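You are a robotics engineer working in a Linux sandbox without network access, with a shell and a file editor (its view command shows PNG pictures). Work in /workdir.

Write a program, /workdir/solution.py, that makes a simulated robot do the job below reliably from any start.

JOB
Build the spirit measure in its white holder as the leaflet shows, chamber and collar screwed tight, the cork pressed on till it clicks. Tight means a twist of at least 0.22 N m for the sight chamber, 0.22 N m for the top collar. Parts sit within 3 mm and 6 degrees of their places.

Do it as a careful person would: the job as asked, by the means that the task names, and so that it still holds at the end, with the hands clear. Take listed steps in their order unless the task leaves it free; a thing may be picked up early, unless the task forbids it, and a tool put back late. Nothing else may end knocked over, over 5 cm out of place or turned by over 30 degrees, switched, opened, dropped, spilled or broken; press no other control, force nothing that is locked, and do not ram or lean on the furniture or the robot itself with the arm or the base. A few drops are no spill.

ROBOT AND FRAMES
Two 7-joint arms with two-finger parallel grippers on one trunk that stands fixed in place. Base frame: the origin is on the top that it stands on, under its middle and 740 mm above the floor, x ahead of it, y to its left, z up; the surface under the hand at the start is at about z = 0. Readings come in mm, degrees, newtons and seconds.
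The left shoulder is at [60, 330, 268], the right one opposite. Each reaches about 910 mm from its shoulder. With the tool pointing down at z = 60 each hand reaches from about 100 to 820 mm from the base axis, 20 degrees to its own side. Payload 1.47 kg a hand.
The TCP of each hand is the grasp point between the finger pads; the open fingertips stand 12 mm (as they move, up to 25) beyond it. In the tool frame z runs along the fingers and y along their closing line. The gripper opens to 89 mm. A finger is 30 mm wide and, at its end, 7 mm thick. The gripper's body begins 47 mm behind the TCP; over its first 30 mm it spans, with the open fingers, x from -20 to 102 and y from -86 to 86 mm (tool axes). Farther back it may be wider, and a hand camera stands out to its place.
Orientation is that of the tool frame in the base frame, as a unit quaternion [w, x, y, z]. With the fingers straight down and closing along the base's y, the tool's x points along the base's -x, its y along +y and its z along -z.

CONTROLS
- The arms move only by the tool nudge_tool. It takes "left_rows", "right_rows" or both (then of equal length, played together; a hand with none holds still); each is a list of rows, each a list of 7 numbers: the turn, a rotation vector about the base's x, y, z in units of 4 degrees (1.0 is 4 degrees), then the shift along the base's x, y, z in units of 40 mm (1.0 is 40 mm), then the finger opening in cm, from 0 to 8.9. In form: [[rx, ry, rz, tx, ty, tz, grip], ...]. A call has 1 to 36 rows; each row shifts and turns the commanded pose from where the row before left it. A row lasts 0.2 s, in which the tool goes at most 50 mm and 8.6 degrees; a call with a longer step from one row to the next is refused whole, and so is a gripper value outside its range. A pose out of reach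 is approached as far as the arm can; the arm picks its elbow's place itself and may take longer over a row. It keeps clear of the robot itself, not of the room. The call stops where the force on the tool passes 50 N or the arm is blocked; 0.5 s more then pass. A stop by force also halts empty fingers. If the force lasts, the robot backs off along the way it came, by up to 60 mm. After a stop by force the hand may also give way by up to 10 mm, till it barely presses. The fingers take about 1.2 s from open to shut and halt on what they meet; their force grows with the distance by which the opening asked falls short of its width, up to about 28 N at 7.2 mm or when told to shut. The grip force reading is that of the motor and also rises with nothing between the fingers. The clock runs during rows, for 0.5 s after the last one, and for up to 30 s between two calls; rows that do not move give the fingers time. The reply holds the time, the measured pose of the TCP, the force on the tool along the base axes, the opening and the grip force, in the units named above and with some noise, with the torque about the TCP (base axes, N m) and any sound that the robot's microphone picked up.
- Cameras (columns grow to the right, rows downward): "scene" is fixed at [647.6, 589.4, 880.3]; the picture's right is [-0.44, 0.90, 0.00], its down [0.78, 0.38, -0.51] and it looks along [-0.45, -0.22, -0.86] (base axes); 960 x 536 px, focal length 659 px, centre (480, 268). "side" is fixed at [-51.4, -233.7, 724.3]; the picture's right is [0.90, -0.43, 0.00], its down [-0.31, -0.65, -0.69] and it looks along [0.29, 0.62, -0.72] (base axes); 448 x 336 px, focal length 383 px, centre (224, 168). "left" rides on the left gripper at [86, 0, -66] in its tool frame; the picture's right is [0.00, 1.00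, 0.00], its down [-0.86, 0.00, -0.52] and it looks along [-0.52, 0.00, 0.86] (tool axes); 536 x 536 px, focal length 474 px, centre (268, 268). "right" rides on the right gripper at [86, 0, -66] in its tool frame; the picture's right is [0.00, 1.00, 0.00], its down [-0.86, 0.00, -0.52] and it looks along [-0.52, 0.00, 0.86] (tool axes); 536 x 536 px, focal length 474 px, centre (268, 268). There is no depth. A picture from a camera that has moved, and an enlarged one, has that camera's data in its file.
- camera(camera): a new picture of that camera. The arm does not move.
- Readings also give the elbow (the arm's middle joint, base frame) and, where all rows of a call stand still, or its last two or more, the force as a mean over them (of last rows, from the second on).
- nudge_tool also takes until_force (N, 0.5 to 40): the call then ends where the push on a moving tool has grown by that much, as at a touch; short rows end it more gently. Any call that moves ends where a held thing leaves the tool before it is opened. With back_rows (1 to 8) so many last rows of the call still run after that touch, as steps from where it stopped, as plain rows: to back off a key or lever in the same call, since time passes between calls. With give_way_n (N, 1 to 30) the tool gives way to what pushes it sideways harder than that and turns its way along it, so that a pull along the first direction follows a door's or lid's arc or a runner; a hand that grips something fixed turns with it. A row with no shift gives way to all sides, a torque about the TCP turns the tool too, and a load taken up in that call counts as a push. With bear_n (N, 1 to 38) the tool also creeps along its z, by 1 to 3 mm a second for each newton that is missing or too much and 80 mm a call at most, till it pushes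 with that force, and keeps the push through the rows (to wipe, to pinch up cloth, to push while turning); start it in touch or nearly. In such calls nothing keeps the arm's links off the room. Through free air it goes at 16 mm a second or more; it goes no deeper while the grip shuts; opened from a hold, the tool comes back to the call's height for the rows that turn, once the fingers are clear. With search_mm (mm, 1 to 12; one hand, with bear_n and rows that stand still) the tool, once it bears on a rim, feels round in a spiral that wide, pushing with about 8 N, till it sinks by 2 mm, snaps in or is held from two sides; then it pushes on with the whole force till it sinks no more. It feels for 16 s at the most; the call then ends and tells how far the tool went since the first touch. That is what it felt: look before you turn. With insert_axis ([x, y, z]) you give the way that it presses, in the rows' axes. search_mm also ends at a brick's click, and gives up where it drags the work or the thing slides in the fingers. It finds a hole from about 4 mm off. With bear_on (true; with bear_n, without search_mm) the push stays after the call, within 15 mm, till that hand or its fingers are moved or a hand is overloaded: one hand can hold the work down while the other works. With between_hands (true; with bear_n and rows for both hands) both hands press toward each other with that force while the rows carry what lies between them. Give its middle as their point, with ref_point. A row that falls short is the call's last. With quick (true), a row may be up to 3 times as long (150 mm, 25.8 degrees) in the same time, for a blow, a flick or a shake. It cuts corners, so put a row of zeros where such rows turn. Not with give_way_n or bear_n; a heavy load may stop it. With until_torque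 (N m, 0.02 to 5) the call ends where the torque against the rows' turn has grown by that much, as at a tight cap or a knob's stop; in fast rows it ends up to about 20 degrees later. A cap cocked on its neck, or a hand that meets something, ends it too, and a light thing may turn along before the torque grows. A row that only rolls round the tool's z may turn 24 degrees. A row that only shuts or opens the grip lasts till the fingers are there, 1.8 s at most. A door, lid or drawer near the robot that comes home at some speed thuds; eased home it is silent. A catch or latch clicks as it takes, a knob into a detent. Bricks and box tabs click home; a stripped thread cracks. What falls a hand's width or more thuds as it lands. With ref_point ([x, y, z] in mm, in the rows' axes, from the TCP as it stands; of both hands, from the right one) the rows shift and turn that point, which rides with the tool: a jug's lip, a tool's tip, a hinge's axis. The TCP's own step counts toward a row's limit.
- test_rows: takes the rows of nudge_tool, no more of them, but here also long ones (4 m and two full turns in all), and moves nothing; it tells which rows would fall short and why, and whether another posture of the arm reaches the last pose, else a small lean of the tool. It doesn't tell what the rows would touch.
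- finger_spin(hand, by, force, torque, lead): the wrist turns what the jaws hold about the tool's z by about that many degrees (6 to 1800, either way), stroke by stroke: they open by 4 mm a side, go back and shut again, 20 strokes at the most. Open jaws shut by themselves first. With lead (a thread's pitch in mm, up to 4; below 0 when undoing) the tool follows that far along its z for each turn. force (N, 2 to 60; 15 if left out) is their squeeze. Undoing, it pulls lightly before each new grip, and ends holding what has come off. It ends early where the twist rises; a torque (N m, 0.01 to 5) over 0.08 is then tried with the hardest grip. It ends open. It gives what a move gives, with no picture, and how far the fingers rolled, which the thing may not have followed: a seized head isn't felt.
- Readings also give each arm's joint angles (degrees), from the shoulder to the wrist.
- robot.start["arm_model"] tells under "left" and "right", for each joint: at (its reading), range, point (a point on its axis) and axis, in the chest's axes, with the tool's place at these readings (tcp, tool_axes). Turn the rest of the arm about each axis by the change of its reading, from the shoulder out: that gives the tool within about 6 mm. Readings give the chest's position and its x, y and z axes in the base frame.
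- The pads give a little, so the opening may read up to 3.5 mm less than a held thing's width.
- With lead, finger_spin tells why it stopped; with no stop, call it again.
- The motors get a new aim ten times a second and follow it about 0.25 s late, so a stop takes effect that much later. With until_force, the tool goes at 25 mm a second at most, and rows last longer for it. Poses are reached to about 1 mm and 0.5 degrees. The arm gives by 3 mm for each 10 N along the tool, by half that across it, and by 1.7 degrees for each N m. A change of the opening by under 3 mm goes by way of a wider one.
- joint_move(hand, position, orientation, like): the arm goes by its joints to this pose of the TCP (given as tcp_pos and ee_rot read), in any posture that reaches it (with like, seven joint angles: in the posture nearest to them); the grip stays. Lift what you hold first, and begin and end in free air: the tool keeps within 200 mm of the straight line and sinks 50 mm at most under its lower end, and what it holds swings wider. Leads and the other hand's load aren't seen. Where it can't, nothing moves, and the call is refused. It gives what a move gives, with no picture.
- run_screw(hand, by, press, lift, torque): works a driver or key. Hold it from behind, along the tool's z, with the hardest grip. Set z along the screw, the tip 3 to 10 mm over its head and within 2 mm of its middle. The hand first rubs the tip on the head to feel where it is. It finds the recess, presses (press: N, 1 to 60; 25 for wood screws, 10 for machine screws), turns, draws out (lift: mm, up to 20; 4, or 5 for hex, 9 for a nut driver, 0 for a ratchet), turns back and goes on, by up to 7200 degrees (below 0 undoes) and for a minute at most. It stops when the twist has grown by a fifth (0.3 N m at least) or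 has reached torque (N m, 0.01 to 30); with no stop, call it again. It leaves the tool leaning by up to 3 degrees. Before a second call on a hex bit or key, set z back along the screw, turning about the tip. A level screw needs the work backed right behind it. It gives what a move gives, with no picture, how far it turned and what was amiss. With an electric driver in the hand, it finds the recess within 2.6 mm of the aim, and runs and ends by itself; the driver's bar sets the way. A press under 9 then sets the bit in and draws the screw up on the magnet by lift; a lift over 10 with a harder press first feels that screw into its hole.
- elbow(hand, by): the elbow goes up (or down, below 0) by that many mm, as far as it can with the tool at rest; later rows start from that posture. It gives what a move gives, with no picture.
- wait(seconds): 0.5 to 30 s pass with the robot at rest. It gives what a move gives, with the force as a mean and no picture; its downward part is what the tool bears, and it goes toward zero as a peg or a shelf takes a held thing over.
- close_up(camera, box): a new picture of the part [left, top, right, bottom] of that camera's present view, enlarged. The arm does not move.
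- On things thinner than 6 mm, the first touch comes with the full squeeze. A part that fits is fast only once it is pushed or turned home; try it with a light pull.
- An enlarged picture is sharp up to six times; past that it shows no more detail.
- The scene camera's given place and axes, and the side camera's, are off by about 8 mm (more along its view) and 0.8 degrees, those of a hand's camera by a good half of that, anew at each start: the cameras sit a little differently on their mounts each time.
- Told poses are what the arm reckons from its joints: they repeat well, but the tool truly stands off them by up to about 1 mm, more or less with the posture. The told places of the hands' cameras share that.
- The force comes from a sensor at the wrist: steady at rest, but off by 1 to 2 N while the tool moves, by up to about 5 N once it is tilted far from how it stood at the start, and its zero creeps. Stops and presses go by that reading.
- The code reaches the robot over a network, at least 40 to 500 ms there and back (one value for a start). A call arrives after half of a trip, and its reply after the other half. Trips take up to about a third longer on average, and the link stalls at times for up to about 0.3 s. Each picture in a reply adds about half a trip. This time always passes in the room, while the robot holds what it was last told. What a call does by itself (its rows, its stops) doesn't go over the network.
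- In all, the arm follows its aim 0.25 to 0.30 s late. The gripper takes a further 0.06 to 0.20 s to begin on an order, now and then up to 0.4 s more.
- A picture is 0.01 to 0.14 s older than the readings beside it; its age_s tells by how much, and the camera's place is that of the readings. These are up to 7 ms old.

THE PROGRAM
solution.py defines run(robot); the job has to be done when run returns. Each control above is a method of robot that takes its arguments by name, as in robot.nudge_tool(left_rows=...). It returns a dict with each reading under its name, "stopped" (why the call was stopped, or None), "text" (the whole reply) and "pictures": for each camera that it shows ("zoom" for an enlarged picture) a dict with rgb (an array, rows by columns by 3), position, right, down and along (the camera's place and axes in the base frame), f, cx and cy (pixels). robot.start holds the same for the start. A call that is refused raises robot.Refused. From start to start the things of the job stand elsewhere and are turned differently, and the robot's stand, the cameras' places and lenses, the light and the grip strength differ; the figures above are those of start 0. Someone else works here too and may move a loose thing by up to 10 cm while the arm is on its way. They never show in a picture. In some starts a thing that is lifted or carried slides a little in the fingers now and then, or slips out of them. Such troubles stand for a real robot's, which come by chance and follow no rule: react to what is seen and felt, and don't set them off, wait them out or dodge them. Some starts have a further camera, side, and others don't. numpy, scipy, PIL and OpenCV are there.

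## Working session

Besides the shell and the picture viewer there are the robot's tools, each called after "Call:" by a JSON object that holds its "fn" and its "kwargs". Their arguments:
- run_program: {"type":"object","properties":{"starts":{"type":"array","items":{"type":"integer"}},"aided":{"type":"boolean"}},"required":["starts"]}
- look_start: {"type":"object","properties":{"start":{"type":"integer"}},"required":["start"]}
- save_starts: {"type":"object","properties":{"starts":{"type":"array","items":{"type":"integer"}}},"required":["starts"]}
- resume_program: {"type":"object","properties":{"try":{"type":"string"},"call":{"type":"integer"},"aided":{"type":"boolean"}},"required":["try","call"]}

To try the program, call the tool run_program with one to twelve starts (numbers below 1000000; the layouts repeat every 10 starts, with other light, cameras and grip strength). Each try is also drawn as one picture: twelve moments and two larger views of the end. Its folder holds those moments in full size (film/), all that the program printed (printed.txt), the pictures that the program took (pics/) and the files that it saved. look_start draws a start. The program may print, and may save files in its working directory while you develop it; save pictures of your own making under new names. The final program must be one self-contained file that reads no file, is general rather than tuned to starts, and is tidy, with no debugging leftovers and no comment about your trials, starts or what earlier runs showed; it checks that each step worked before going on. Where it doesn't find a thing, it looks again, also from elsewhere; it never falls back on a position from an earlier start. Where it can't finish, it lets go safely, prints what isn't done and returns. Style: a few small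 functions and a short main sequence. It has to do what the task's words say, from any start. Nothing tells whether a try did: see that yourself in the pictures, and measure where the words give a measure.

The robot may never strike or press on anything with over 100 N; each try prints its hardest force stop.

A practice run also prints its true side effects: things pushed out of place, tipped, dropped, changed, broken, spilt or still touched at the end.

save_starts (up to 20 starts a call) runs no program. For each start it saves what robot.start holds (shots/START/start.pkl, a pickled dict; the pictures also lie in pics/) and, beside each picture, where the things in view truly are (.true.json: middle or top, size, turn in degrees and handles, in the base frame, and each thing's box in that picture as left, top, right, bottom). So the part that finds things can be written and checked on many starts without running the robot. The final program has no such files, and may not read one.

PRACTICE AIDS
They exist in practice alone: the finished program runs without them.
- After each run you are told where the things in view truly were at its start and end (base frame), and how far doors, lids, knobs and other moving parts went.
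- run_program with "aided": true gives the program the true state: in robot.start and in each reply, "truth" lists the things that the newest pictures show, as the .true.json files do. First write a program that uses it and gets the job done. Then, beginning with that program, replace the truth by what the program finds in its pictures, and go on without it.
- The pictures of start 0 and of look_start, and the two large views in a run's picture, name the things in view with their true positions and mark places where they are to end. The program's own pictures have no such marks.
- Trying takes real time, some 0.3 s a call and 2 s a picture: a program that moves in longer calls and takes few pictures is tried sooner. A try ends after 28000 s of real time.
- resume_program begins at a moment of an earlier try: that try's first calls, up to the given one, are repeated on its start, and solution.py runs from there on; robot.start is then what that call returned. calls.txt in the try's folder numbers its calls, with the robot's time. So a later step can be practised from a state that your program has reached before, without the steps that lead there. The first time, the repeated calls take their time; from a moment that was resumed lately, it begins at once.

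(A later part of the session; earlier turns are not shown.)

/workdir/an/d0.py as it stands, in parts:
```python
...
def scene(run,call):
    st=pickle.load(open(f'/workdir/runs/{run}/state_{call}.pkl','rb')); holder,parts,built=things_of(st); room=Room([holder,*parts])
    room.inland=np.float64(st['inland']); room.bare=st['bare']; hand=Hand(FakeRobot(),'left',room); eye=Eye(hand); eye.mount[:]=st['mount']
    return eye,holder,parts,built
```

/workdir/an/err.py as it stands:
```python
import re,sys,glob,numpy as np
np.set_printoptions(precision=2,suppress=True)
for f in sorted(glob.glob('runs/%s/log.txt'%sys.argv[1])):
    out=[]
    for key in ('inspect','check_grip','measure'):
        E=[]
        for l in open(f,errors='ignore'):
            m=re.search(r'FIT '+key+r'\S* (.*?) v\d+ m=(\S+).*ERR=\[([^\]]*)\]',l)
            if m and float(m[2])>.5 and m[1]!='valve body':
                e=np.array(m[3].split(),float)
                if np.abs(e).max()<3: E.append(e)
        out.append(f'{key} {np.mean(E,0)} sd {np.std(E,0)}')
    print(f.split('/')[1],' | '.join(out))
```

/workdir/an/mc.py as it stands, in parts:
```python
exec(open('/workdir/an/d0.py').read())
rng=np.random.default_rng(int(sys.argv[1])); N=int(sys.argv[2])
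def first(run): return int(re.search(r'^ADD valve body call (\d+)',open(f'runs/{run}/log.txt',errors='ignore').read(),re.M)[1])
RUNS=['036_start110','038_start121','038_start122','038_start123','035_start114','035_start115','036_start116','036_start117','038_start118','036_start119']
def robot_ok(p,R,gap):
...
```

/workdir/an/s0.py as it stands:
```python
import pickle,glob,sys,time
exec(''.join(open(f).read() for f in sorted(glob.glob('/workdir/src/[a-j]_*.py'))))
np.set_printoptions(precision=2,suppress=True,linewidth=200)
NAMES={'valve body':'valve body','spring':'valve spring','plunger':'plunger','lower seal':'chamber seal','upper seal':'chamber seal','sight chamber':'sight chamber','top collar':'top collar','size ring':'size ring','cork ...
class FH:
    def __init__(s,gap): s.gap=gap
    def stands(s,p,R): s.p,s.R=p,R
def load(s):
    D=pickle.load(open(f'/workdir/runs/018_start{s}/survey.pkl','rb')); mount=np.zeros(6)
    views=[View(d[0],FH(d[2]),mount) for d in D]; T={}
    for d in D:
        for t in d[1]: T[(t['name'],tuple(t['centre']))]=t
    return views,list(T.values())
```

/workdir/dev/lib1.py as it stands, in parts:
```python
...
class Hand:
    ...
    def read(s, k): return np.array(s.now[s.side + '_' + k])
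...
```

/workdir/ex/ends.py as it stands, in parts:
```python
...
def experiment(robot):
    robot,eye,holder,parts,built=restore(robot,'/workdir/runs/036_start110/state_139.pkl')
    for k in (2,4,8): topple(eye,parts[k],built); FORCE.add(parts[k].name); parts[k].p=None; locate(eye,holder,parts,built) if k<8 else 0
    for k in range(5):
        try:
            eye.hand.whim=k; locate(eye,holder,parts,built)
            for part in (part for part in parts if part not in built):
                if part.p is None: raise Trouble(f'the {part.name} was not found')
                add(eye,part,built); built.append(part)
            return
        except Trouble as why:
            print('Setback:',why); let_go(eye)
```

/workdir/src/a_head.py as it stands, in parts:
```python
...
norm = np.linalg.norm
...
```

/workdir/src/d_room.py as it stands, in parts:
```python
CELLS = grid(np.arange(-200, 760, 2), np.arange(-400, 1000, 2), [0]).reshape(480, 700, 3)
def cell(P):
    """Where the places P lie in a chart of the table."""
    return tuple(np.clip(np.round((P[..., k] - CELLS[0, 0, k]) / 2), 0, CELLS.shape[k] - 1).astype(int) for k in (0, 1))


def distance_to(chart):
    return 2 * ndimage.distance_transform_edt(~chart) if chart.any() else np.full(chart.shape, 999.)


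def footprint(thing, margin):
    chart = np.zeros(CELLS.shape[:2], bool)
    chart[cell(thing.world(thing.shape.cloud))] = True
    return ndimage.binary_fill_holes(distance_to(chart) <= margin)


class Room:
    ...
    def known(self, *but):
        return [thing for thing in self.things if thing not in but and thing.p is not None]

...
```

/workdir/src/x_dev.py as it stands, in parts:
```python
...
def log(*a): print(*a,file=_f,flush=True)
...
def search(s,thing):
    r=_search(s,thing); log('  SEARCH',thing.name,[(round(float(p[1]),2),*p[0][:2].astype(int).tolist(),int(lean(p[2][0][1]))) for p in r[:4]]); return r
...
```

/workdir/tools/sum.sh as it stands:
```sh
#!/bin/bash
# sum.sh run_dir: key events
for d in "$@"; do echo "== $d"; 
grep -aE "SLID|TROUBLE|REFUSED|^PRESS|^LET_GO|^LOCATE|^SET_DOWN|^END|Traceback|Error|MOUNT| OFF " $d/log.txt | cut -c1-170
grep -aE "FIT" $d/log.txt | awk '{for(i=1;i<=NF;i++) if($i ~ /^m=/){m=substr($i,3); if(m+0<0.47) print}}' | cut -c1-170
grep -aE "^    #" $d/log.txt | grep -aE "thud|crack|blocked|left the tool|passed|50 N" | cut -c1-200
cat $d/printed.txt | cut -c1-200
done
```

Call:
{"fn": "run_program", "kwargs": {"starts": [124,125,126,127,128,129], "aided": true}}

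```text
start 124: the program ran to its end; ended at 759 s after 367 calls; force stops 0; side effects: none; picture: runs/044_start124/film.png
truly, at the start (base frame, mm): valve body middle [94.0, 223.0, 30.0], turned 82.0 degrees; valve spring middle [225.0, 561.0, 13.0], turned -162.0 degrees; plunger middle [364.0, 549.0, 25.0], turned -43.0 degrees; chamber seal middle [306.0, 497.0, 21.0], turned 8.0 degrees; chamber seal middle [318.0, 418.0, 21.0], turned 8.0 degrees; size ring middle [425.0, 280.0, 6.0], turned 66.0 degrees; sight chamber middle [368.0, 191.0, 34.0], turned 141.0 degrees; top collar middle [249.0, 122.0, 27.0], turned 150.0 degrees; bottle cork middle [208.0, 301.0, 13.0], turned -6.0 degrees; drying board middle [352.0, 463.0, 16.0], turned -82.0 degrees; measure leaflet middle [593.0, 321.0, 133.0], turned -91.0 degrees; shaker leaflet middle [559.0, -280.0, 133.0], turned -90.0 degrees; divider middle [380.0, 645.0, 34.0], turned 180.0 degrees; shaker mat middle [255.0, -65.0, 3.0], turned -90.0 degrees; divider rest middle [380.0, 645.0, 10.0], turned 180.0 degrees; straw cup middle [513.0, 650.0, 35.0], turned 0.0 degrees
truly, at the end (base frame, mm): valve body middle [311.0, 300.0, 36.0], turned -89.0 degrees; valve spring middle [304.0, 300.0, 65.0], turned 109.0 degrees; plunger middle [305.0, 301.0, 83.0], turned -11.0 degrees; chamber seal middle [305.0, 300.0, 105.0], turned -66.0 degrees; chamber seal middle [305.0, 300.0, 49.0], turned 40.0 degrees; size ring middle [305.0, 299.0, 134.0], turned 96.0 degrees; sight chamber middle [305.0, 300.0, 86.0], turned 159.0 degrees; top collar middle [305.0, 300.0, 135.0], turned 169.0 degrees; bottle cork middle [305.0, 300.0, 153.0], turned 25.0 degrees; measure leaflet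 middle [593.0, 321.0, 133.0], turned -91.0 degrees; grip block middle [335.0, -480.0, 61.0], turned -90.0 degrees; drying board middle [352.0, 463.0, 16.0], turned -82.0 degrees; mixing ball middle [335.0, -558.0, 26.0], turned 0.0 degrees; shaker tray middle [285.0, -480.0, 7.0], turned -90.0 degrees; neck seal middle [335.0, -402.0, 9.0], turned 0.0 degrees; small shaker middle [250.0, -253.0, 68.0], turned -90.0 degrees
Setback: the spring is no longer where it was
t=759 real=950 calls=367

start 125: the program ran to its end; ended at 696 s after 316 calls; force stops 0; side effects: none; picture: runs/044_start125/film.png
truly, at the start (base frame, mm): valve body middle [137.0, 519.0, 30.0], turned -98.0 degrees; valve spring middle [363.0, 798.0, 13.0], turned 42.0 degrees; plunger middle [356.0, 554.0, 25.0], turned -173.0 degrees; chamber seal middle [182.0, 737.0, 21.0], turned 1.0 degrees; chamber seal middle [183.0, 658.0, 21.0], turned 1.0 degrees; size ring middle [55.0, 780.0, 6.0], turned 16.0 degrees; sight chamber middle [341.0, 468.0, 34.0], turned -158.0 degrees; top collar middle [17.0, 547.0, 27.0], turned -166.0 degrees; bottle cork middle [344.0, 303.0, 13.0], turned -99.0 degrees; shaker leaflet middle [509.0, -30.0, 133.0], turned -90.0 degrees; small shaker middle [200.0, -3.0, 68.0], turned -90.0 degrees; neck seal middle [285.0, -152.0, 9.0], turned 0.0 degrees; drying board middle [222.0, 698.0, 16.0], turned -89.0 degrees; shaker mat middle [205.0, 185.0, 3.0], turned -90.0 degrees; measure leaflet middle [510.0, 439.0, 133.0], turned -84.0 degrees; shaker tray middle [235.0, -230.0, 7.0], turned -90.0 degrees
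truly, at the end (base frame, mm): valve body middle [262.0, 550.0, 36.0], turned -89.0 degrees; plunger middle [255.0, 550.0, 83.0], turned -157.0 degrees; chamber seal middle [255.0, 549.0, 105.0], turned -12.0 degrees; chamber seal middle [255.0, 550.0, 49.0], turned -14.0 degrees; size ring middle [255.0, 549.0, 134.0], turned -29.0 degrees; sight chamber middle [255.0, 550.0, 86.0], turned -136.0 degrees; top collar middle [255.0, 550.0, 135.0], turned 123.0 degrees; bottle cork middle [255.0, 550.0, 153.0], turned -39.0 degrees; drying board middle [222.0, 698.0, 16.0], turned -89.0 degrees; measure leaflet middle [510.0, 439.0, 133.0], turned -84.0 degrees; mixing ball middle [285.0, -308.0, 26.0], turned 0.0 degrees; divider middle [330.0, 895.0, 34.0], turned 180.0 degrees
t=696 real=908 calls=316

start 126: the program ran to its end; ended at 733 s after 306 calls; force stops 0; side effects: none; picture: runs/044_start126/film.png
truly, at the start (base frame, mm): valve body middle [247.0, 273.0, 30.0], turned -141.0 degrees; valve spring middle [328.0, 352.0, 19.0], turned -17.0 degrees; plunger middle [252.0, 406.0, 25.0], turned -168.0 degrees; chamber seal middle [144.0, 579.0, 21.0], turned 24.0 degrees; chamber seal middle [176.0, 506.0, 21.0], turned 24.0 degrees; size ring middle [176.0, 383.0, 6.0], turned 47.0 degrees; sight chamber middle [395.0, 276.0, 34.0], turned 160.0 degrees; top collar middle [405.0, 395.0, 27.0], turned 37.0 degrees; bottle cork middle [352.0, 169.0, 13.0], turned -128.0 degrees; shaker leaflet middle [559.0, -180.0, 133.0], turned -90.0 degrees; shaker mat middle [255.0, 35.0, 3.0], turned -90.0 degrees; linen organiser middle [152.0, 910.0, 18.0], turned -180.0 degrees; small shaker middle [250.0, -153.0, 68.0],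 turned -90.0 degrees; measure leaflet middle [578.0, 396.0, 133.0], turned -92.0 degrees; drying board middle [197.0, 558.0, 16.0], turned -66.0 degrees; divider middle [380.0, 745.0, 34.0], turned 180.0 degrees
truly, at the end (base frame, mm): valve body middle [312.0, 400.0, 36.0], turned -89.0 degrees; valve spring middle [306.0, 401.0, 65.0], turned -4.0 degrees; plunger middle [306.0, 401.0, 83.0], turned -169.0 degrees; chamber seal middle [305.0, 400.0, 105.0], turned 10.0 degrees; chamber seal middle [305.0, 401.0, 49.0], turned -20.0 degrees; size ring middle [306.0, 400.0, 134.0], turned 32.0 degrees; sight chamber middle [305.0, 400.0, 86.0], turned 177.0 degrees; top collar middle [305.0, 400.0, 135.0], turned 32.0 degrees; bottle cork middle [305.0, 400.0, 153.0], turned -84.0 degrees; measure leaflet middle [578.0, 396.0, 133.0], turned -92.0 degrees; drying board middle [197.0, 558.0, 16.0], turned -66.0 degrees; grip block middle [335.0, -380.0, 61.0], turned -90.0 degrees; mixing ball middle [335.0, -458.0, 26.0], turned 0.0 degrees; shaker tray middle [285.0, -380.0, 7.0], turned -90.0 degrees; divider middle [380.0, 745.0, 34.0], turned 180.0 degrees; neck seal middle [335.0, -302.0, 9.0], turned 0.0 degrees
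t=733 real=920 calls=306

start 127: the program ran to its end; ended at 1205 s after 490 calls; force stops 0; side effects: none; picture: runs/044_start127/film.png
truly, at the start (base frame, mm): valve body middle [233.0, 292.0, 30.0], turned 52.0 degrees; valve spring middle [240.0, 416.0, 7.0], turned -90.0 degrees; plunger middle [141.0, 580.0, 25.0], turned -48.0 degrees; chamber seal middle [256.0, 618.0, 21.0], turned -4.0 degrees; chamber seal middle [251.0, 538.0, 21.0], turned -4.0 degrees; size ring middle [381.0, 249.0, 6.0], turned -134.0 degrees; sight chamber middle [430.0, 426.0, 34.0], turned -102.0 degrees; top collar middle [415.0, 336.0, 27.0], turned 47.0 degrees; bottle cork middle [180.0, 213.0, 13.0], turned 12.0 degrees; shaker leaflet middle [559.0, -180.0, 133.0], turned -90.0 degrees; linen organiser middle [152.0, 910.0, 18.0], turned -180.0 degrees; small shaker middle [250.0, -153.0, 68.0], turned -90.0 degrees; drying board middle [293.0, 576.0, 16.0], turned -94.0 degrees; shaker mat middle [255.0, 35.0, 3.0], turned -90.0 degrees; divider middle [380.0, 745.0, 34.0], turned 180.0 degrees; divider rest middle [380.0, 745.0, 10.0], turned 180.0 degrees
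truly, at the end (base frame, mm): valve body middle [312.0, 400.0, 36.0], turned -89.0 degrees; valve spring middle [305.0, 400.0, 65.0], turned -123.0 degrees; plunger middle [305.0, 399.0, 83.0], turned -121.0 degrees; chamber seal middle [305.0, 400.0, 49.0], turned 43.0 degrees; chamber seal middle [305.0, 400.0, 105.0], turned 98.0 degrees; size ring middle [306.0, 400.0, 134.0], turned -93.0 degrees; sight chamber middle [305.0, 400.0, 86.0], turned -63.0 degrees; top collar middle [305.0, 400.0, 135.0], turned 84.0 degrees; bottle cork middle [305.0, 400.0, 153.0], turned 54.0 degrees; drying board middle [293.0, 576.0, 16.0], turned -94.0 degrees; measure leaflet middle [599.0, 396.0, 133.0], turned -89.0 degrees; grip block middle [335.0, -380.0, 61.0], turned -90.0 degrees; mixing ball middle [335.0, -458.0, 26.0], turned 0.0 degrees; divider middle [380.0, 745.0, 34.0], turned 180.0 degrees; shaker tray middle [285.0, -380.0, 7.0], turned -90.0 degrees; divider rest middle [380.0, 745.0, 10.0], turned 180.0 degrees
Setback: the valve body is no longer where it was
Setback: the arm was stopped: stopped (left hand): the held thing left the tool; the commanded pose is now the measured one
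t=1205 real=1349 calls=490

start 128: the program ran to its end; ended at 726 s after 358 calls; force stops 0; side effects: none; picture: runs/044_start128/film.png
truly, at the start (base frame, mm): valve body middle [115.0, 614.0, 30.0], turned 0.0 degrees; valve spring middle [96.0, 419.0, 13.0], turned 78.0 degrees; plunger middle [141.0, 491.0, 25.0], turned -172.0 degrees; chamber seal middle [225.0, 653.0, 21.0], turned 8.0 degrees; chamber seal middle [236.0, 574.0, 21.0], turned 8.0 degrees; size ring middle [437.0, 436.0, 6.0], turned 60.0 degrees; sight chamber middle [248.0, 317.0, 34.0], turned -178.0 degrees; top collar middle [181.0, 345.0, 27.0], turned 107.0 degrees; bottle cork middle [395.0, 325.0, 13.0], turned -6.0 degrees; shaker leaflet middle [559.0, -130.0, 133.0], turned -90.0 degrees; small shaker middle [250.0, -103.0, 68.0], turned -90.0 degrees; shaker mat middle [255.0, 85.0, 3.0], turned -90.0 degrees; linen organiser middle [152.0, 960.0, 18.0], turned -180.0 degrees; drying board middle [270.0, 619.0, 16.0], turned -82.0 degrees; neck seal middle [335.0, -252.0, 9.0], turned 0.0 degrees; divider middle [380.0, 795.0, 34.0], turned 180.0 degrees
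truly, at the end (base frame, mm): valve body middle [311.0, 449.0, 36.0], turned -90.0 degrees; valve spring middle [305.0, 450.0, 65.0], turned -40.0 degrees; plunger middle [306.0, 450.0, 83.0], turned 159.0 degrees; chamber seal middle [304.0, 449.0, 105.0], turned -37.0 degrees; chamber seal middle [304.0, 450.0, 49.0], turned -21.0 degrees; size ring middle [304.0, 449.0, 134.0], turned 75.0 degrees; sight chamber middle [304.0, 449.0, 86.0], turned -160.0 degrees; top collar middle [304.0, 449.0, 135.0], turned 112.0 degrees; bottle cork middle [304.0, 449.0, 153.0], turned 24.0 degrees; drying board middle [270.0, 619.0, 16.0], turned -82.0 degrees; measure leaflet middle [592.0, 353.0, 133.0], turned -89.0 degrees; grip block middle [335.0, -330.0, 61.0], turned -90.0 degrees; mixing ball middle [335.0, -408.0, 26.0], turned 0.0 degrees; shaker tray middle [285.0, -330.0, 7.0], turned -90.0 degrees; divider middle [380.0, 795.0, 34.0], turned 180.0 degrees
t=726 real=863 calls=358

start 129: the program ran to its end; ended at 688 s after 310 calls; force stops 0; side effects: none; picture: runs/044_start129/film.png
truly, at the start (base frame, mm): valve body middle [158.0, 483.0, 30.0], turned 83.0 degrees; valve spring middle [340.0, 266.0, 13.0], turned -83.0 degrees; plunger middle [374.0, 675.0, 25.0], turned 167.0 degrees; chamber seal middle [262.0, 585.0, 21.0], turned 13.0 degrees; chamber seal middle [281.0, 507.0, 21.0], turned 13.0 degrees; size ring middle [322.0, 204.0, 6.0], turned 96.0 degrees; sight chamber middle [434.0, 415.0, 34.0], turned 73.0 degrees; top collar middle [233.0, 225.0, 27.0], turned 135.0 degrees; bottle cork middle [428.0, 323.0, 13.0], turned 81.0 degrees; drying board middle [310.0, 555.0, 16.0], turned -77.0 degrees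; shaker mat middle [255.0, 35.0, 3.0], turned -90.0 degrees; divider middle [380.0, 745.0, 34.0], turned 180.0 degrees; shaker leaflet middle [559.0, -180.0, 133.0], turned -90.0 degrees; measure leaflet middle [589.0, 321.0, 133.0], turned -94.0 degrees; divider rest middle [380.0, 745.0, 10.0], turned 180.0 degrees; straw cup middle [513.0, 750.0, 35.0], turned 0.0 degrees
truly, at the end (base frame, mm): valve body middle [312.0, 401.0, 36.0], turned -89.0 degrees; valve spring middle [306.0, 400.0, 65.0], turned -54.0 degrees; plunger middle [306.0, 400.0, 83.0], turned 137.0 degrees; chamber seal middle [306.0, 401.0, 105.0], turned 14.0 degrees; chamber seal middle [306.0, 400.0, 49.0], turned -1.0 degrees; size ring middle [305.0, 400.0, 134.0], turned 140.0 degrees; sight chamber middle [305.0, 400.0, 86.0], turned 59.0 degrees; top collar middle [305.0, 400.0, 135.0], turned 169.0 degrees; bottle cork middle [305.0, 400.0, 153.0], turned 95.0 degrees; drying board middle [310.0, 555.0, 16.0], turned -77.0 degrees; measure leaflet middle [589.0, 321.0, 133.0], turned -94.0 degrees; grip block middle [335.0, -380.0, 61.0], turned -90.0 degrees; mixing ball middle [335.0, -458.0, 26.0], turned 0.0 degrees; shaker tray middle [285.0, -380.0, 7.0], turned -90.0 degrees; divider middle [380.0, 745.0, 34.0], turned 180.0 degrees; neck seal middle [335.0, -302.0, 9.0], turned 0.0 degrees
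t=687 real=879 calls=310
```

```bash
cd /workdir; tools/sum.sh runs/044_start12[4-9] | cut -c1-180; python3 an/err.py '044*' | tail -40
```

```text
== runs/044_start124
LOCATE holder call 3 t=6 real=3
  MOUNT [ 155.  355. -352.    1.  -10.  -12.]
  TROUBLE in pick: the spring is no longer where it was
  TROUBLE in take: the spring is no longer where it was
  TROUBLE in add: the spring is no longer where it was
LET_GO  call 114 t=234 real=366
LOCATE holder call 115 t=236 real=367
  SLID lower seal [-0.3 -0.3 -0.1] 4.5
END t=759 real=950 calls=367 mem=573
  FIT pick spring v29 m=0.05 p=[224.8 561.6   0. ] d=[-0.3  1.5  0. ] lean=0.0 yaw=-133 ERR=[62.8 36.6  0. ] tilt=0
  FIT seen_on_measure[0.38,0.38,0.37,0.39,0.35,0.41,0.29,0.28,0.29,0.31,0.26,0.23,0.44,0.45,0.46,0.45,0.44,0.41] spring v30 m=0.46 p=[301.4 307.9  47.3] d=[-3.1  7.1 -4.7
  FIT inspect[0.03,0.03,0.03,0.03,0.03,0.03,0.03,0.03,0.03,0.03,0.03,0.03] spring v36 m=0.03 p=[224.7 561.8  -0.1] d=[-0.1  0.2 -0.1] lean=1.0 yaw=122 ERR=[62.8 36.6 -0.1
Setback: the spring is no longer where it was
t=759 real=950 calls=367
== runs/044_start125
LOCATE holder call 3 t=6 real=3
  MOUNT [  10. -280.  422.  -21.   10.  -15.]
  SLID upper seal [ 0.5  0.  -2.4] 3.0
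  SLID upper seal [-0.8  0.1  0.7] 8.3
END t=696 real=908 calls=316 mem=534
t=696 real=908 calls=316
== runs/044_start126
LOCATE holder call 3 t=7 real=3
  MOUNT [150. 429. 270.  48. -11.   4.]
END t=733 real=920 calls=306 mem=562
t=733 real=920 calls=306
== runs/044_start127
LOCATE holder call 2 t=5 real=3
  MOUNT [-317.  440. -536.   13.   -1.    9.]
  TROUBLE in pick: the valve body is no longer where it was
  TROUBLE in take: the valve body is no longer where it was
  TROUBLE in add: the valve body is no longer where it was
LET_GO  call 86 t=236 real=366
LOCATE holder call 87 t=239 real=367
SET_DOWN  call 170 t=430 real=566
SET_DOWN  call 193 t=475 real=603
  TROUBLE in set_down: the arm was stopped: stopped (left hand): the held thing left the tool; the commanded pose is now the measured one
  TROUBLE in add: the arm was stopped: stopped (left hand): the held thing left the tool; the commanded pose is now the measured one
LET_GO  call 195 t=481 real=607
LOCATE holder call 197 t=482 real=609
SET_DOWN  call 249 t=616 real=755
SET_DOWN  call 275 t=669 real=815
  SLID lower seal [ 1.8 -0.4 -1.5] 1.5
  SLID lower seal [-0.3  0.2  0.8] 8.9
  SLID lower seal [1.4 0.1 0.1] 4.5
  SLID upper seal [ 1.9 -0.6 -2.4] 1.6
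  SLID upper seal [-0.7  0.1  2. ] 14.0
  SLID upper seal [-0.4  0.1 -0. ] 6.3
END t=1205 real=1349 calls=490 mem=556
  FIT pick valve body v23 m=0.11 p=[238.2 290.   -0. ] d=[-0.2  1.8 -0. ] lean=0.0 yaw=143 ERR=[-9.9 95.9 -0. ] tilt=0
  FIT seen_on_measure[0.2,0.19,0.17,0.19,0.19,0.17,0.17,0.2,0.2,0.17,0.16,0.19] valve body v24 m=0.20 p=[304.1 394.6   3.3] d=[-1.  -5.3 -2.7] lean=6.0 yaw=2 ERR=[ 67.8 1
  FIT inspect[0.04,0.04,0.05,0.05,0.05,0.04,0.04,0.05] valve body v28 m=0.05 p=[242.6 292.3   0.3] d=[4.3 2.3 0.3] lean=5.0 yaw=-40 ERR=[ 1.8 90.   0.6] tilt=0
  FIT pick spring v38 m=0.41 p=[254.  415.4   7.1] d=[ 0.6 -0.  -0.6] lean=90.4 yaw=-90 ERR=[ 1.  -0.5 -0. ] tilt=90
  FIT seen_on_measure[0.33,0.35,0.35,0.35,0.33,0.32,0.21,0.19,0.25,0.27,0.28,0.26,0.36,0.37,0.35,0.34,0.33,0.35] spring v43 m=0.37 p=[306.  398.4  47.6] d=[ 0.7 -0.8 -4.3
  FIT check_grip lower seal v74 m=0.31 p=[305.6 398.6  65.6] d=[0.1 0.1 0.1] lean=1.8 yaw=-150 ERR=[1.5 0.5 3.6] tilt=8
  FIT check_grip lower seal v78 m=0.44 p=[306.6 400.1  51.7] d=[ 0.1 -0.  -0. ] lean=3.5 yaw=-149 ERR=[1.4 1.1 1.7] tilt=3
  FIT check_grip upper seal v92 m=0.30 p=[307.4 402.5 117.2] d=[0.1 0.1 0.1] lean=7.8 yaw=-135 ERR=[3.1 3.2 2.1] tilt=13
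    #195 481s joint  p=[ 14.9 525.  134.8] lean=34 yaw=-148 gap=11.2 g=0.1 F=[-0.3  1.   0.7] q=[-108  -15    0  149    4   80  -76] stopped (left hand): the held thing left the to
Setback: the valve body is no longer where it was
Setback: the arm was stopped: stopped (left hand): the held thing left the tool; the commanded pose is now the measured one
t=1205 real=1349 calls=490
== runs/044_start128
LOCATE holder call 2 t=4 real=2
  MOUNT [574. 186.  95. -16. -36. -18.]
SET_DOWN  call 145 t=263 real=384
END t=726 real=863 calls=358 mem=549
t=726 real=863 calls=358
== runs/044_start129
LOCATE holder call 3 t=6 real=3
  MOUNT [ 417.  -36. -543.   75.  -27.   10.]
  SLID upper seal [ 0.3  0.2 -0.1] 4.0
END t=687 real=879 calls=310 mem=554
t=687 real=879 calls=310
044_start124 inspect [-0.18 -0.39 -0.17] sd [0.45 0.34 0.6 ] | check_grip [-0.3  -0.08  0.22] sd [0.43 0.41 0.53] | measure [-0.27 -0.08  0.07] sd [0.35 0.3  0.39]
044_start125 inspect [ 0.25 -0.05 -0.23] sd [0.33 0.41 0.69] | check_grip [0.21 0.19 0.47] sd [0.41 0.48 0.42] | measure [0.14 0.37 0.39] sd [0.22 0.37 0.32]
044_start126 inspect [-0.21 -0.48 -0.35] sd [0.42 0.33 0.4 ] | check_grip [-0.24 -0.15  0.2 ] sd [0.35 0.33 0.46] | measure [ 0.01 -0.35  0.05] sd [0.35 0.17 0.3 ]
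044_start127 inspect [ 0.22 -0.43 -0.78] sd [0.4  0.26 0.49] | check_grip [0.01 0.18 0.37] sd [0.68 0.56 0.78] | measure [ 0.04 -0.25 -0.14] sd [0.37 0.42 0.33]
044_start128 inspect [-0.78  0.04 -0.36] sd [0.39 0.33 0.64] | check_grip [-0.48  0.44  0.13] sd [0.41 0.43 0.51] | measure [-0.73  0.48  0.  ] sd [0.23 0.23 0.23]
044_start129 inspect [-0.06 -0.39 -0.53] sd [0.28 0.22 0.62] | check_grip [-0.17  0.21  0.33] sd [0.44 0.43 0.51] | measure [ 0.13 -0.19  0.29] sd [0.23 0.61 0.58]
```

View /workdir/runs/044_start127/film.png

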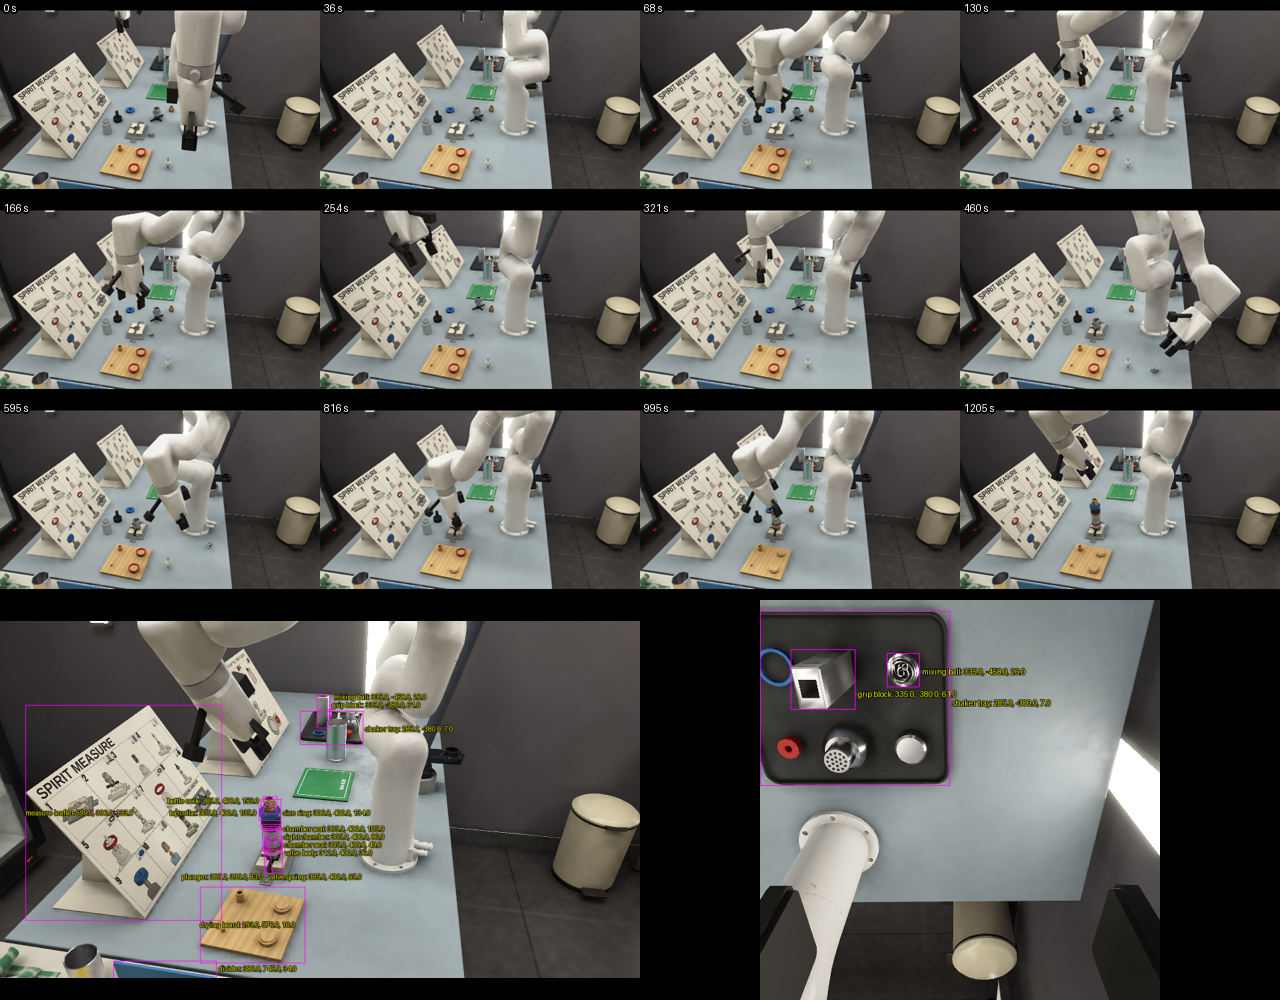

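```bash
cd /workdir && awk '/^ADD spring/{f=1} /^ADD plunger/{f=0} f' runs/044_start127/log.txt | grep -v "SEARCH\|FIT inspect\|seen_on" | awk '/^LOCATE/{s=1} /^ADD/{s=0} !s' | cut -c1-190 | head -120
```

```text
ADD spring call 159 t=409 real=549
TAKE spring call 159 t=409 real=549
    #160 413s nudge  p=[301.4 402.6 148.1] lean=10 yaw=-47 gap=29.5 g=0.2 F=[-0.3  1.2  0.7]    
    #161 416s joint  p=[250.6 415.4 112.9] lean=13 yaw=-0 gap=29.5 g=0.2 F=[-0.2  0.7  0.5] q=[-41 -37  22 166  10  61 151]   
PICK spring call 162 t=416 real=552
    #163 420s nudge 5 p=[242.7 415.5  43.5] lean=13 yaw=-0 gap=29.5 g=0.1 F=[-0.2  0.7  0.5]    
  FIT pick spring v38 m=0.41 p=[254.  415.4   7.1] d=[ 0.6 -0.  -0.6] lean=90.4 yaw=-90 ERR=[ 1.  -0.5 -0. ] tilt=90
    #165 422s nudge  p=[243.2 415.6  39.2] lean=13 yaw=-0 gap=29.5 g=0.1 F=[-0.1  1.4  0.6]    
    #166 424s nudge 4 p=[241.5 415.3  28.5] lean=13 yaw=-0 gap=29.5 g=0.1 F=[-0.1  0.7  0.6]    
    #167 426s nudge  p=[241.5 415.3  28.5] lean=13 yaw=-0 gap=15.6 g=13.9 F=[-0.3  0.8  0.9]    
    #168 428s nudge  p=[242.4 415.2  42.5] lean=13 yaw=-0 gap=15.6 g=13.5 F=[-0.2  0.7  0.4]    
    #169 430s nudge  p=[248.7 415.3 112. ] lean=13 yaw=-0 gap=15.6 g=13.9 F=[-0.2  1.   0.4]    
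  FIT check_grip spring v39 m=0.55 p=[261.  414.7  90.7] d=[-0.   0.1 -0. ] lean=88.6 yaw=-91 ERR=[ 1.  -0.3  0.1] tilt=90
SET_DOWN  call 170 t=430 real=566
    #171 435s joint  p=[ 55.1 584.4 117.8] lean=11 yaw=30 gap=15.6 g=14.0 F=[0.4 0.6 0.3] q=[-83 -29  -2 163 -12  54 134]   
    #172 436s joint  p=[ 51.4 582.4  77.7] lean=11 yaw=30 gap=15.6 g=14.0 F=[-0.4  0.7  0.5] q=[-84 -22  -2 166 -14  44 135]   
  FIT check_grip spring v40 m=0.59 p=[ 62.5 588.7  57. ] d=[-0. -0. -0.] lean=89.9 yaw=-60 ERR=[0.2 0.2 0. ] tilt=91
    #175 441s nudge 3 p=[ 46.9 580.3  52.4] lean=11 yaw=30 gap=15.6 g=13.5 F=[0.  0.8 0.5]    
    #176 443s nudge 3 p=[ 46.  580.6  32.7] lean=11 yaw=30 gap=15.6 g=13.8 F=[-0.3  0.7  1. ]    
    #177 445s nudge 3 p=[ 46.5 581.   28.7] lean=11 yaw=30 gap=15.6 g=13.7 F=[-0.1  1.   0.9]  stopped in row 6 (left hand): the force on the tool changed by as much as was asked; the c  
    #178 446s nudge  p=[ 46.4 580.9  28.6] lean=11 yaw=30 gap=30.0 g=0.1 F=[-0.3  0.9  0.5]    
    #179 448s nudge  p=[ 53.  584.6 103.4] lean=11 yaw=30 gap=30.0 g=0.0 F=[-0.5  1.   0.7]    
TAKE spring call 179 t=448 real=583
    #180 450s joint  p=[ 56.3 586.6 142.8] lean=11 yaw=30 gap=30.0 g=0.0 F=[0.1 1.  0.4] q=[-82 -32  -2 160 -12  59 133]   
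    #181 453s joint  p=[ 26.2 543.1 125.6] lean=16 yaw=-29 gap=30.0 g=0.0 F=[-0.4  1.   0.9] q=[-103  -31   -2  162    6   64   42]   
    #182 456s joint  p=[ 18.1 531.1 125.6] lean=30 yaw=-91 gap=30.0 g=0.1 F=[-0.4  0.5  0.5] q=[-124  -30   -2  164   23   69  -48]   
    #183 459s joint  p=[ -9.7 548.6 143.6] lean=46 yaw=-150 gap=30.0 g=0.1 F=[-0.2  0.5  0.6] q=[-145  -30   -2  165   41   74 -139]   
    #184 460s joint  p=[  4.1 557.  106.3] lean=46 yaw=-150 gap=30.0 g=0.1 F=[-0.4  0.7  0.9] q=[-141  -23    0  168   47   65 -144]   
PICK spring call 185 t=460 real=591
    #186 465s nudge 5 p=[ 27.5 570.4  43.7] lean=46 yaw=-150 gap=30.0 g=0.0 F=[-0.2  0.9  0.8]    
  FIT pick spring v41 m=0.56 p=[ 57.1 586.6   7.2] d=[-0.4 -0.6 -0.3] lean=89.8 yaw=-61 ERR=[-0.2  0.2  0.2] tilt=90
    #188 467s nudge  p=[ 28.4 570.5  39.4] lean=46 yaw=-150 gap=30.0 g=0.1 F=[-0.3  0.7  0.9]    
    #189 469s nudge 4 p=[ 32.6 573.3  28.4] lean=46 yaw=-150 gap=30.0 g=0.0 F=[ 0.  -0.2  3.3]    
    #190 471s nudge  p=[ 32.5 573.3  28.6] lean=46 yaw=-150 gap=15.6 g=13.3 F=[-0.1  1.   1.2]    
    #191 472s nudge  p=[ 32.8 573.3  42. ] lean=46 yaw=-150 gap=15.6 g=14.1 F=[-0.6  1.1  0.3]    
    #192 475s nudge  p=[  8.7 559.4 105.9] lean=46 yaw=-150 gap=15.6 g=13.9 F=[-0.2  0.7  0.7]    
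  FIT check_grip spring v42 m=0.64 p=[ 32.8 573.5  85.3] d=[0.1 0.1 0. ] lean=90.2 yaw=-60 ERR=[-0.5  0.1  0.3] tilt=90
SET_DOWN  call 193 t=475 real=603
    #194 478s joint  p=[-21.2 542.7 189.6] lean=46 yaw=-150 gap=15.6 g=13.2 F=[-0.2  1.   0.6] q=[-144  -34   -7  161   36   81 -133]   
    #195 481s joint  p=[ 14.9 525.  134.8] lean=34 yaw=-148 gap=11.2 g=0.1 F=[-0.3  1.   0.7] q=[-108  -15    0  149    4   80  -76] stopped (left hand): the held thing left the tool; the co
  TROUBLE in set_down: the arm was stopped: stopped (left hand): the held thing left the tool; the commanded pose is now the measured one
  TROUBLE in add: the arm was stopped: stopped (left hand): the held thing left the tool; the commanded pose is now the measured one
LET_GO  call 195 t=481 real=607
    #196 482s nudge  p=[  9.8 535.2 173.2] lean=34 yaw=-148 gap=11.2 g=0.1 F=[0.  1.  0.5]    
ADD spring call 236 t=583 real=729
TAKE spring call 236 t=583 real=729
    #237 595s nudge  p=[108.7 506.6 163.3] lean=20 yaw=-150 gap=30.0 g=0.0 F=[-0.5  1.1  0.5]    
    #238 597s nudge  p=[108.7 506.6 163.3] lean=20 yaw=-150 gap=40.8 g=0.1 F=[-0.3  1.3  0.4]    
    #239 599s joint  p=[ 29.9 494.8 137.4] lean=21 yaw=-178 gap=40.8 g=0.1 F=[-0.2  0.7  0.3] q=[-85 -39 -15 164  -8  76 -91]   
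    #240 602s joint  p=[-22.9 451.  111. ] lean=30 yaw=153 gap=40.8 g=0.0 F=[-0.4  0.6  0.3] q=[-101  -38  -39  165  -10   75 -149]   
PICK spring call 241 t=602 real=740
    #242 606s nudge 5 p=[ -6.  442.3  43.3] lean=30 yaw=153 gap=40.8 g=0.0 F=[-0.1  0.7  0.4]    
  FIT pick spring v51 m=0.61 p=[  1.  453.7   7.2] d=[-0.8  0.5 -0.4] lean=90.3 yaw=-27 ERR=[0.1 0.1 0.1] tilt=90
    #244 608s nudge  p=[ -6.6 442.6  39.4] lean=30 yaw=153 gap=40.8 g=0.1 F=[0.  0.6 0.4]    
    #245 610s nudge 4 p=[ -4.2 441.   29.9] lean=30 yaw=153 gap=40.8 g=0.1 F=[0.  0.9 0.4]    
    #246 612s nudge  p=[ -4.1 441.   29.9] lean=30 yaw=153 gap=25.9 g=14.1 F=[0.1 0.7 0.6]    
    #247 614s nudge  p=[ -3.9 441.1  43.6] lean=30 yaw=153 gap=25.9 g=13.5 F=[0.  1.  0.1]    
    #248 616s nudge  p=[-20.  449.1 111.2] lean=30 yaw=153 gap=25.9 g=13.7 F=[-0.3  1.  -0.1]    
  FIT check_grip spring v52 m=0.67 p=[-15.2 461.5  88.5] d=[ 0.1 -0.1  0.1] lean=90.1 yaw=-27 ERR=[-0.1 -0.  -0.5] tilt=90
SET_DOWN  call 249 t=616 real=755
    #250 620s joint  p=[-42.3 481.8 116.9] lean=23 yaw=-127 gap=25.9 g=14.1 F=[-0.1  0.9  0.2] q=[-96 -32 -24 162 -16  72 -51]   
    #251 624s joint  p=[-31.2 533.9 121.6] lean=25 yaw=-44 gap=25.9 g=12.7 F=[-0.1  1.1  0.1] q=[-93 -24  -7 158 -19  68  46]   
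    #252 627s joint  p=[ 22.7 584.4 117. ] lean=30 yaw=30 gap=25.9 g=13.4 F=[-0.2  0.7 -0.1] q=[-90 -16  10 154 -22  64 143]   
    #253 628s joint  p=[ 14.5 580.1  78.5] lean=30 yaw=30 gap=25.9 g=13.3 F=[-0.1  1.1  0.2] q=[-91 -11   9 157 -26  56 147]   
  FIT check_grip spring v53 m=0.62 p=[ 22.3 569.1  56. ] d=[-0. -0.  0.] lean=90.1 yaw=-150 ERR=[ 0.9  0.4 -0. ] tilt=90
    #256 632s nudge 3 p=[  2.7 572.9  53.9] lean=30 yaw=30 gap=25.9 g=13.9 F=[-0.2  1.3  0.2]    
    #257 634s nudge 3 p=[  3.  572.6  34.4] lean=30 yaw=30 gap=25.9 g=13.9 F=[-0.1  0.9  0.1]    
    #258 636s nudge 3 p=[  3.2 573.3  29.9] lean=30 yaw=30 gap=25.9 g=13.8 F=[-0.1  0.9  0.9]  stopped in row 8 (left hand): the force on the tool changed by as much as was asked; the c  
    #259 638s nudge  p=[  3.2 573.2  29.8] lean=30 yaw=30 gap=40.8 g=0.1 F=[0.1 1.  0.4]    
    #260 640s nudge  p=[ 19.8 583.4 102. ] lean=30 yaw=30 gap=40.8 g=0.1 F=[0. 1. 0.]    
TAKE spring call 260 t=640 real=788
    #261 642s nudge  p=[ 19.6 583.3 101.8] lean=30 yaw=30 gap=29.5 g=0.0 F=[-0.1  1.1  0.2]    
    #262 643s joint  p=[ 29.3 587.9 141.1] lean=30 yaw=30 gap=29.5 g=0.2 F=[-0.1  0.4  0.4] q=[-83 -19   4 152 -22  69 143]   
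    #263 647s joint  p=[  2.2 594.6 137.8] lean=35 yaw=-54 gap=29.5 g=0.0 F=[-0.3  0.8  0.4] q=[-100   -6   12  140  -16   78   42]   
    #264 650s joint  p=[-10.  605.6 130.9] lean=40 yaw=-155 gap=29.5 g=0.0 F=[-0.3  0.8  0.2] q=[-123    7   25  128   -9   86  -62]   
    #265 653s joint  p=[-27.3 629.8 142.9] lean=46 yaw=120 gap=29.5 g=0.1 F=[0.1 0.8 0.5] q=[-149   19   40  117   -2   94 -164]   
    #266 654s joint  p=[-19.7 616.1 105.7] lean=46 yaw=120 gap=29.5 g=0.1 F=[-0.2  0.9  0.3] q=[-148   21   39  122   -2   87 -164]   
PICK spring call 267 t=654 real=801
    #268 659s nudge 5 p=[ -5.2 592.6  43.5] lean=46 yaw=120 gap=29.5 g=0.1 F=[-0.2  0.9  0.4]    
  FIT pick spring v54 m=0.59 p=[ 10.6 562.6   7.2] d=[-0.5 -0.1 -0.3] lean=90.0 yaw=-150 ERR=[ 0.2 -0.2  0.2] tilt=90
    #270 661s nudge  p=[ -5.  590.9  39.3] lean=46 yaw=120 gap=29.5 g=0.1 F=[-0.1  0.5  0.6]    
    #271 663s nudge 4 p=[ -2.7 587.3  28.1] lean=46 yaw=120 gap=29.5 g=0.0 F=[-0.3  0.7  1.1]  stopped in row 5 (left hand): the force on the tool changed by as much as was asked; the c  
    #272 665s nudge  p=[ -2.7 587.4  28.3] lean=46 yaw=120 gap=15.6 g=13.5 F=[-0.4  0.4  0.5]    
    #273 667s nudge  p=[ -2.5 586.8  42.1] lean=46 yaw=120 gap=15.6 g=13.8 F=[0.1 0.1 0.3]    
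    #274 669s nudge  p=[-15.8 610.6 106.8] lean=46 yaw=120 gap=15.6 g=13.9 F=[-0.2  0.9  0.4]    
  FIT check_grip spring v55 m=0.64 p=[ -1.8 586.3  85.1] d=[ 0.  -0.  -0.1] lean=89.8 yaw=-150 ERR=[-0.2  0.5 -0.9] tilt=90
SET_DOWN  call 275 t=669 real=815
    #276 672s joint  p=[-22.7 623.1 143.9] lean=46 yaw=120 gap=15.6 g=13.7 F=[-0.4  0.4  0.4] q=[-147   17   39  119    0   93 -166]   
    #277 674s joint  p=[ 16.9 610.  120.2] lean=42 yaw=166 gap=15.6 g=13.2 F=[-0.4  0.6  0.6] q=[-130   10   41  129  -15   85  -94]   
    #278 677s joint  p=[ 52.5 612.6 111.4] lean=44 yaw=-150 gap=15.6 g=13.6 F=[-0.4  0.5  0.5] q=[-119    3   49  140  -29   77  -23]   
    #279 679s joint  p=[ 39.3 605.6  74.8] lean=44 yaw=-150 gap=15.6 g=13.9 F=[-0.3  0.5  0. ] q=[-85   6  12 143 -31  70 -21]   
  FIT check_grip spring v56 m=0.62 p=[ 20.7 595.1  46.5] d=[-0.1  0.  -0. ] lean=0.1 yaw=-39 ERR=[-0.4  0.1  0.5] tilt=180
    #282 683s nudge 3 p=[ 23.3 595.9  52.3] lean=44 yaw=-150 gap=15.6 g=13.5 F=[-0.1  0.5  0.5]    
    #283 685s nudge 3 p=[ 22.6 596.   31.5] lean=44 yaw=-150 gap=15.6 g=13.7 F=[-0.5  0.8  0.6]    
    #284 687s nudge 3 p=[ 22.9 596.3  29. ] lean=44 yaw=-150 gap=15.6 g=13.9 F=[-0.1  0.6  0.9]  stopped in row 6 (left hand): the force on the tool changed by as much as was asked; the c  
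    #285 689s nudge  p=[ 22.9 596.3  28.9] lean=44 yaw=-150 gap=30.0 g=0.1 F=[-0.2  0.6  0.5]    
    #286 692s nudge  p=[ 45.8 610.5  98.1] lean=44 yaw=-150 gap=30.0 g=0.1 F=[-0.4  0.4  0.3]    
TAKE spring call 286 t=692 real=838
    #287 694s joint  p=[ 74.4 626.7 182. ] lean=43 yaw=-150 gap=30.0 g=0.0 F=[-0.2  0.6  0.1] q=[-98  -3  31 132 -24  87 -29]   
    #288 696s joint  p=[  3.8 586.1 126.3] lean=0 yaw=-150 gap=30.0 g=0.1 F=[-0.2  0.3  0.3] q=[-99 -35  -4 166  -2  49 -71]   
PICK spring call 289 t=696 real=842
    #290 700s nudge 5 p=[  4.1 585.3  54. ] lean=0 yaw=-150 gap=30.0 g=0.0 F=[-0.2  0.1  0.1]    
  FIT pick spring v57 m=0.62 p=[  4.6 586.2   0.4] d=[0.2 0.3 0.4] lean=0.1 yaw=-38 ERR=[-0.4  0.2  0.4] tilt=180
    #292 702s nudge  p=[  3.7 586.6  51.3] lean=0 yaw=-150 gap=30.0 g=0.1 F=[-0.2  0.2  0.2]    
    #293 704s nudge 4 p=[  3.7 586.7  42.2] lean=0 yaw=-150 gap=30.0 g=0.1 F=[-0.2  0.3  0.3]    
    #294 706s nudge  p=[  3.7 586.7  42.3] lean=0 yaw=-150 gap=15.6 g=13.7 F=[-0.2  0.2  0.3]    
    #295 708s nudge  p=[  3.8 586.5  56.2] lean=0 yaw=-150 gap=15.6 g=13.3 F=[-0.3  0.5  0.1]    
    #296 710s nudge  p=[  3.9 586.4 126.7] lean=0 yaw=-150 gap=15.1 g=12.6 F=[-0.2  0.3 -0.2]    
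  FIT check_grip spring v58 m=0.62 p=[  4.2 586.8  84.9] d=[-0.1 -0.1 -0.1] lean=0.2 yaw=-23 ERR=[ 0.2 -0.1  0.9] tilt=180
PUT_ON spring call 297 t=710 real=854
    #298 713s joint  p=[192.7 551.6 132.1] lean=0 yaw=172 gap=15.1 g=12.6 F=[-0.1  0.1 -0.1] q=[-57 -37  -2 166  -1  51 -66]   
    #299 715s joint  p=[304.3 399.9 137.2] lean=0 yaw=135 gap=15.1 g=13.0 F=[0.  0.3 0.2] q=[-17 -38   1 166   1  53 -62]   
  FIT check_grip spring v59 m=0.61 p=[304.6 399.5  95.3] d=[0. 0. 0.] lean=0.2 yaw=-97 ERR=[-0.4  0.6  0.3] tilt=180
    #302 719s nudge 4 p=[304.8 399.8 114.7] lean=0 yaw=135 gap=15.1 g=12.9 F=[-0.3  0.5  0. ]    
  FIT check_grip spring v60 m=0.63 p=[304.7 399.7  72.6] d=[0. 0. 0.] lean=0.1 yaw=-97 ERR=[-0.3  0.7 -0.4] tilt=180
  FIT sight_base valve body v61 m=0.58 p=[304.8 399.3   5.8] d=[-0.2 -0.   0.1] lean=0.4 yaw=0 ERR=[ 0.2  0.5 -0.2] tilt=0
    #304 721s nudge 4 p=[304.4 400.  111.4] lean=0 yaw=135 gap=15.1 g=12.8 F=[0.1 0.5 0. ]    
    #305 723s nudge 4 p=[304.3 399.8 105.2] lean=0 yaw=135 gap=15.1 g=13.3 F=[0.  0.5 0. ]    
    #306 727s nudge 4 p=[305.  400.2  94.1] lean=0 yaw=135 gap=15.1 g=13.3 F=[-0.3  0.1  0.5]  stopped in row 14 (left hand): the force on the tool changed by as much as was asked; the   
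  LOWER spring [-0.2  0.2] [0.4 0.4] 0.2
```

```bash
cd /workdir && cat > an/fs.py <<'E'
exec(open('/workdir/an/d0.py').read())
def first(run): return int(re.search(r'^ADD valve body call (\d+)',open(f'runs/{run}/log.txt',errors='ignore').read(),re.M)[1])
RUNS=['036_start110','038_start121','038_start122','038_start123','044_start124','044_start125','044_start126','044_start127','044_start128','044_start129']
def spot(hand,w):
    taken = np.any([~hand.room.bare] + [footprint(thing, 4) for thing in hand.room.known(hand.held)], 0)
    reach = norm(CELLS - hand.arm.shoulder * [1, 1, 0], axis=2); D=distance_to(taken)
    ease = np.minimum(D, 80) - np.maximum(0, np.abs(reach - 310) - 60) - np.maximum(0, 220 - norm(CELLS, axis=2)) - w*np.maximum(0,140-CELLS[...,0])
    k=np.unravel_index((ease - norm(CELLS - hand.held.p, axis=2) / 40).argmax(), ease.shape); return CELLS[k][:2].astype(int).tolist(),int(D[k]),taken
ims=[]
for run in RUNS:
    eye,holder,parts,built=scene(run,first(run)); hand=eye.hand; hand.held=parts[1]
    r=[spot(hand,w) for w in (0,.15,.3)]; print(run,[x[:2] for x in r])
    im=np.repeat((~r[0][2]*200).astype(np.uint8)[...,None],3,2).copy()
    for (s,_,_),c in zip(r,[(0,0,255),(0,160,0),(255,0,0)]):
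        i,j=cell(np.array(s,float)); cv2.circle(im,(int(j),int(i)),7,c,2)
    ims.append(cv2.resize(im[::-1,::-1][60:430,20:560],None,fx=.6,fy=.6,interpolation=cv2.INTER_AREA))
ims+= [ims[0]*0]*2
cv2.imwrite('/tmp/fs.png',np.vstack([np.hstack(ims[i:i+4]) for i in (0,4,8)]))
E
OMP_NUM_THREADS=1 python3 an/fs.py
```

```text
036_start110 [([422, 268], 80), ([422, 268], 80), ([422, 268], 80)]
038_start121 [([4, 656], 79), ([108, 670], 66), ([108, 670], 66)]
038_start122 [([394, 284], 80), ([394, 284], 80), ([394, 284], 80)]
038_start123 [([258, 54], 81), ([258, 54], 81), ([258, 54], 81)]
044_start124 [([346, 96], 72), ([346, 96], 72), ([346, 96], 72)]
044_start125 [([62, 674], 80), ([62, 674], 80), ([304, 382], 70)]
044_start126 [([378, 524], 77), ([378, 524], 77), ([378, 524], 77)]
044_start127 [([46, 580], 80), ([288, 202], 76), ([288, 202], 76)]
044_start128 [([2, 652], 80), ([328, 254], 79), ([328, 254], 79)]
044_start129 [([104, 578], 80), ([136, 602], 80), ([136, 602], 80)]
```

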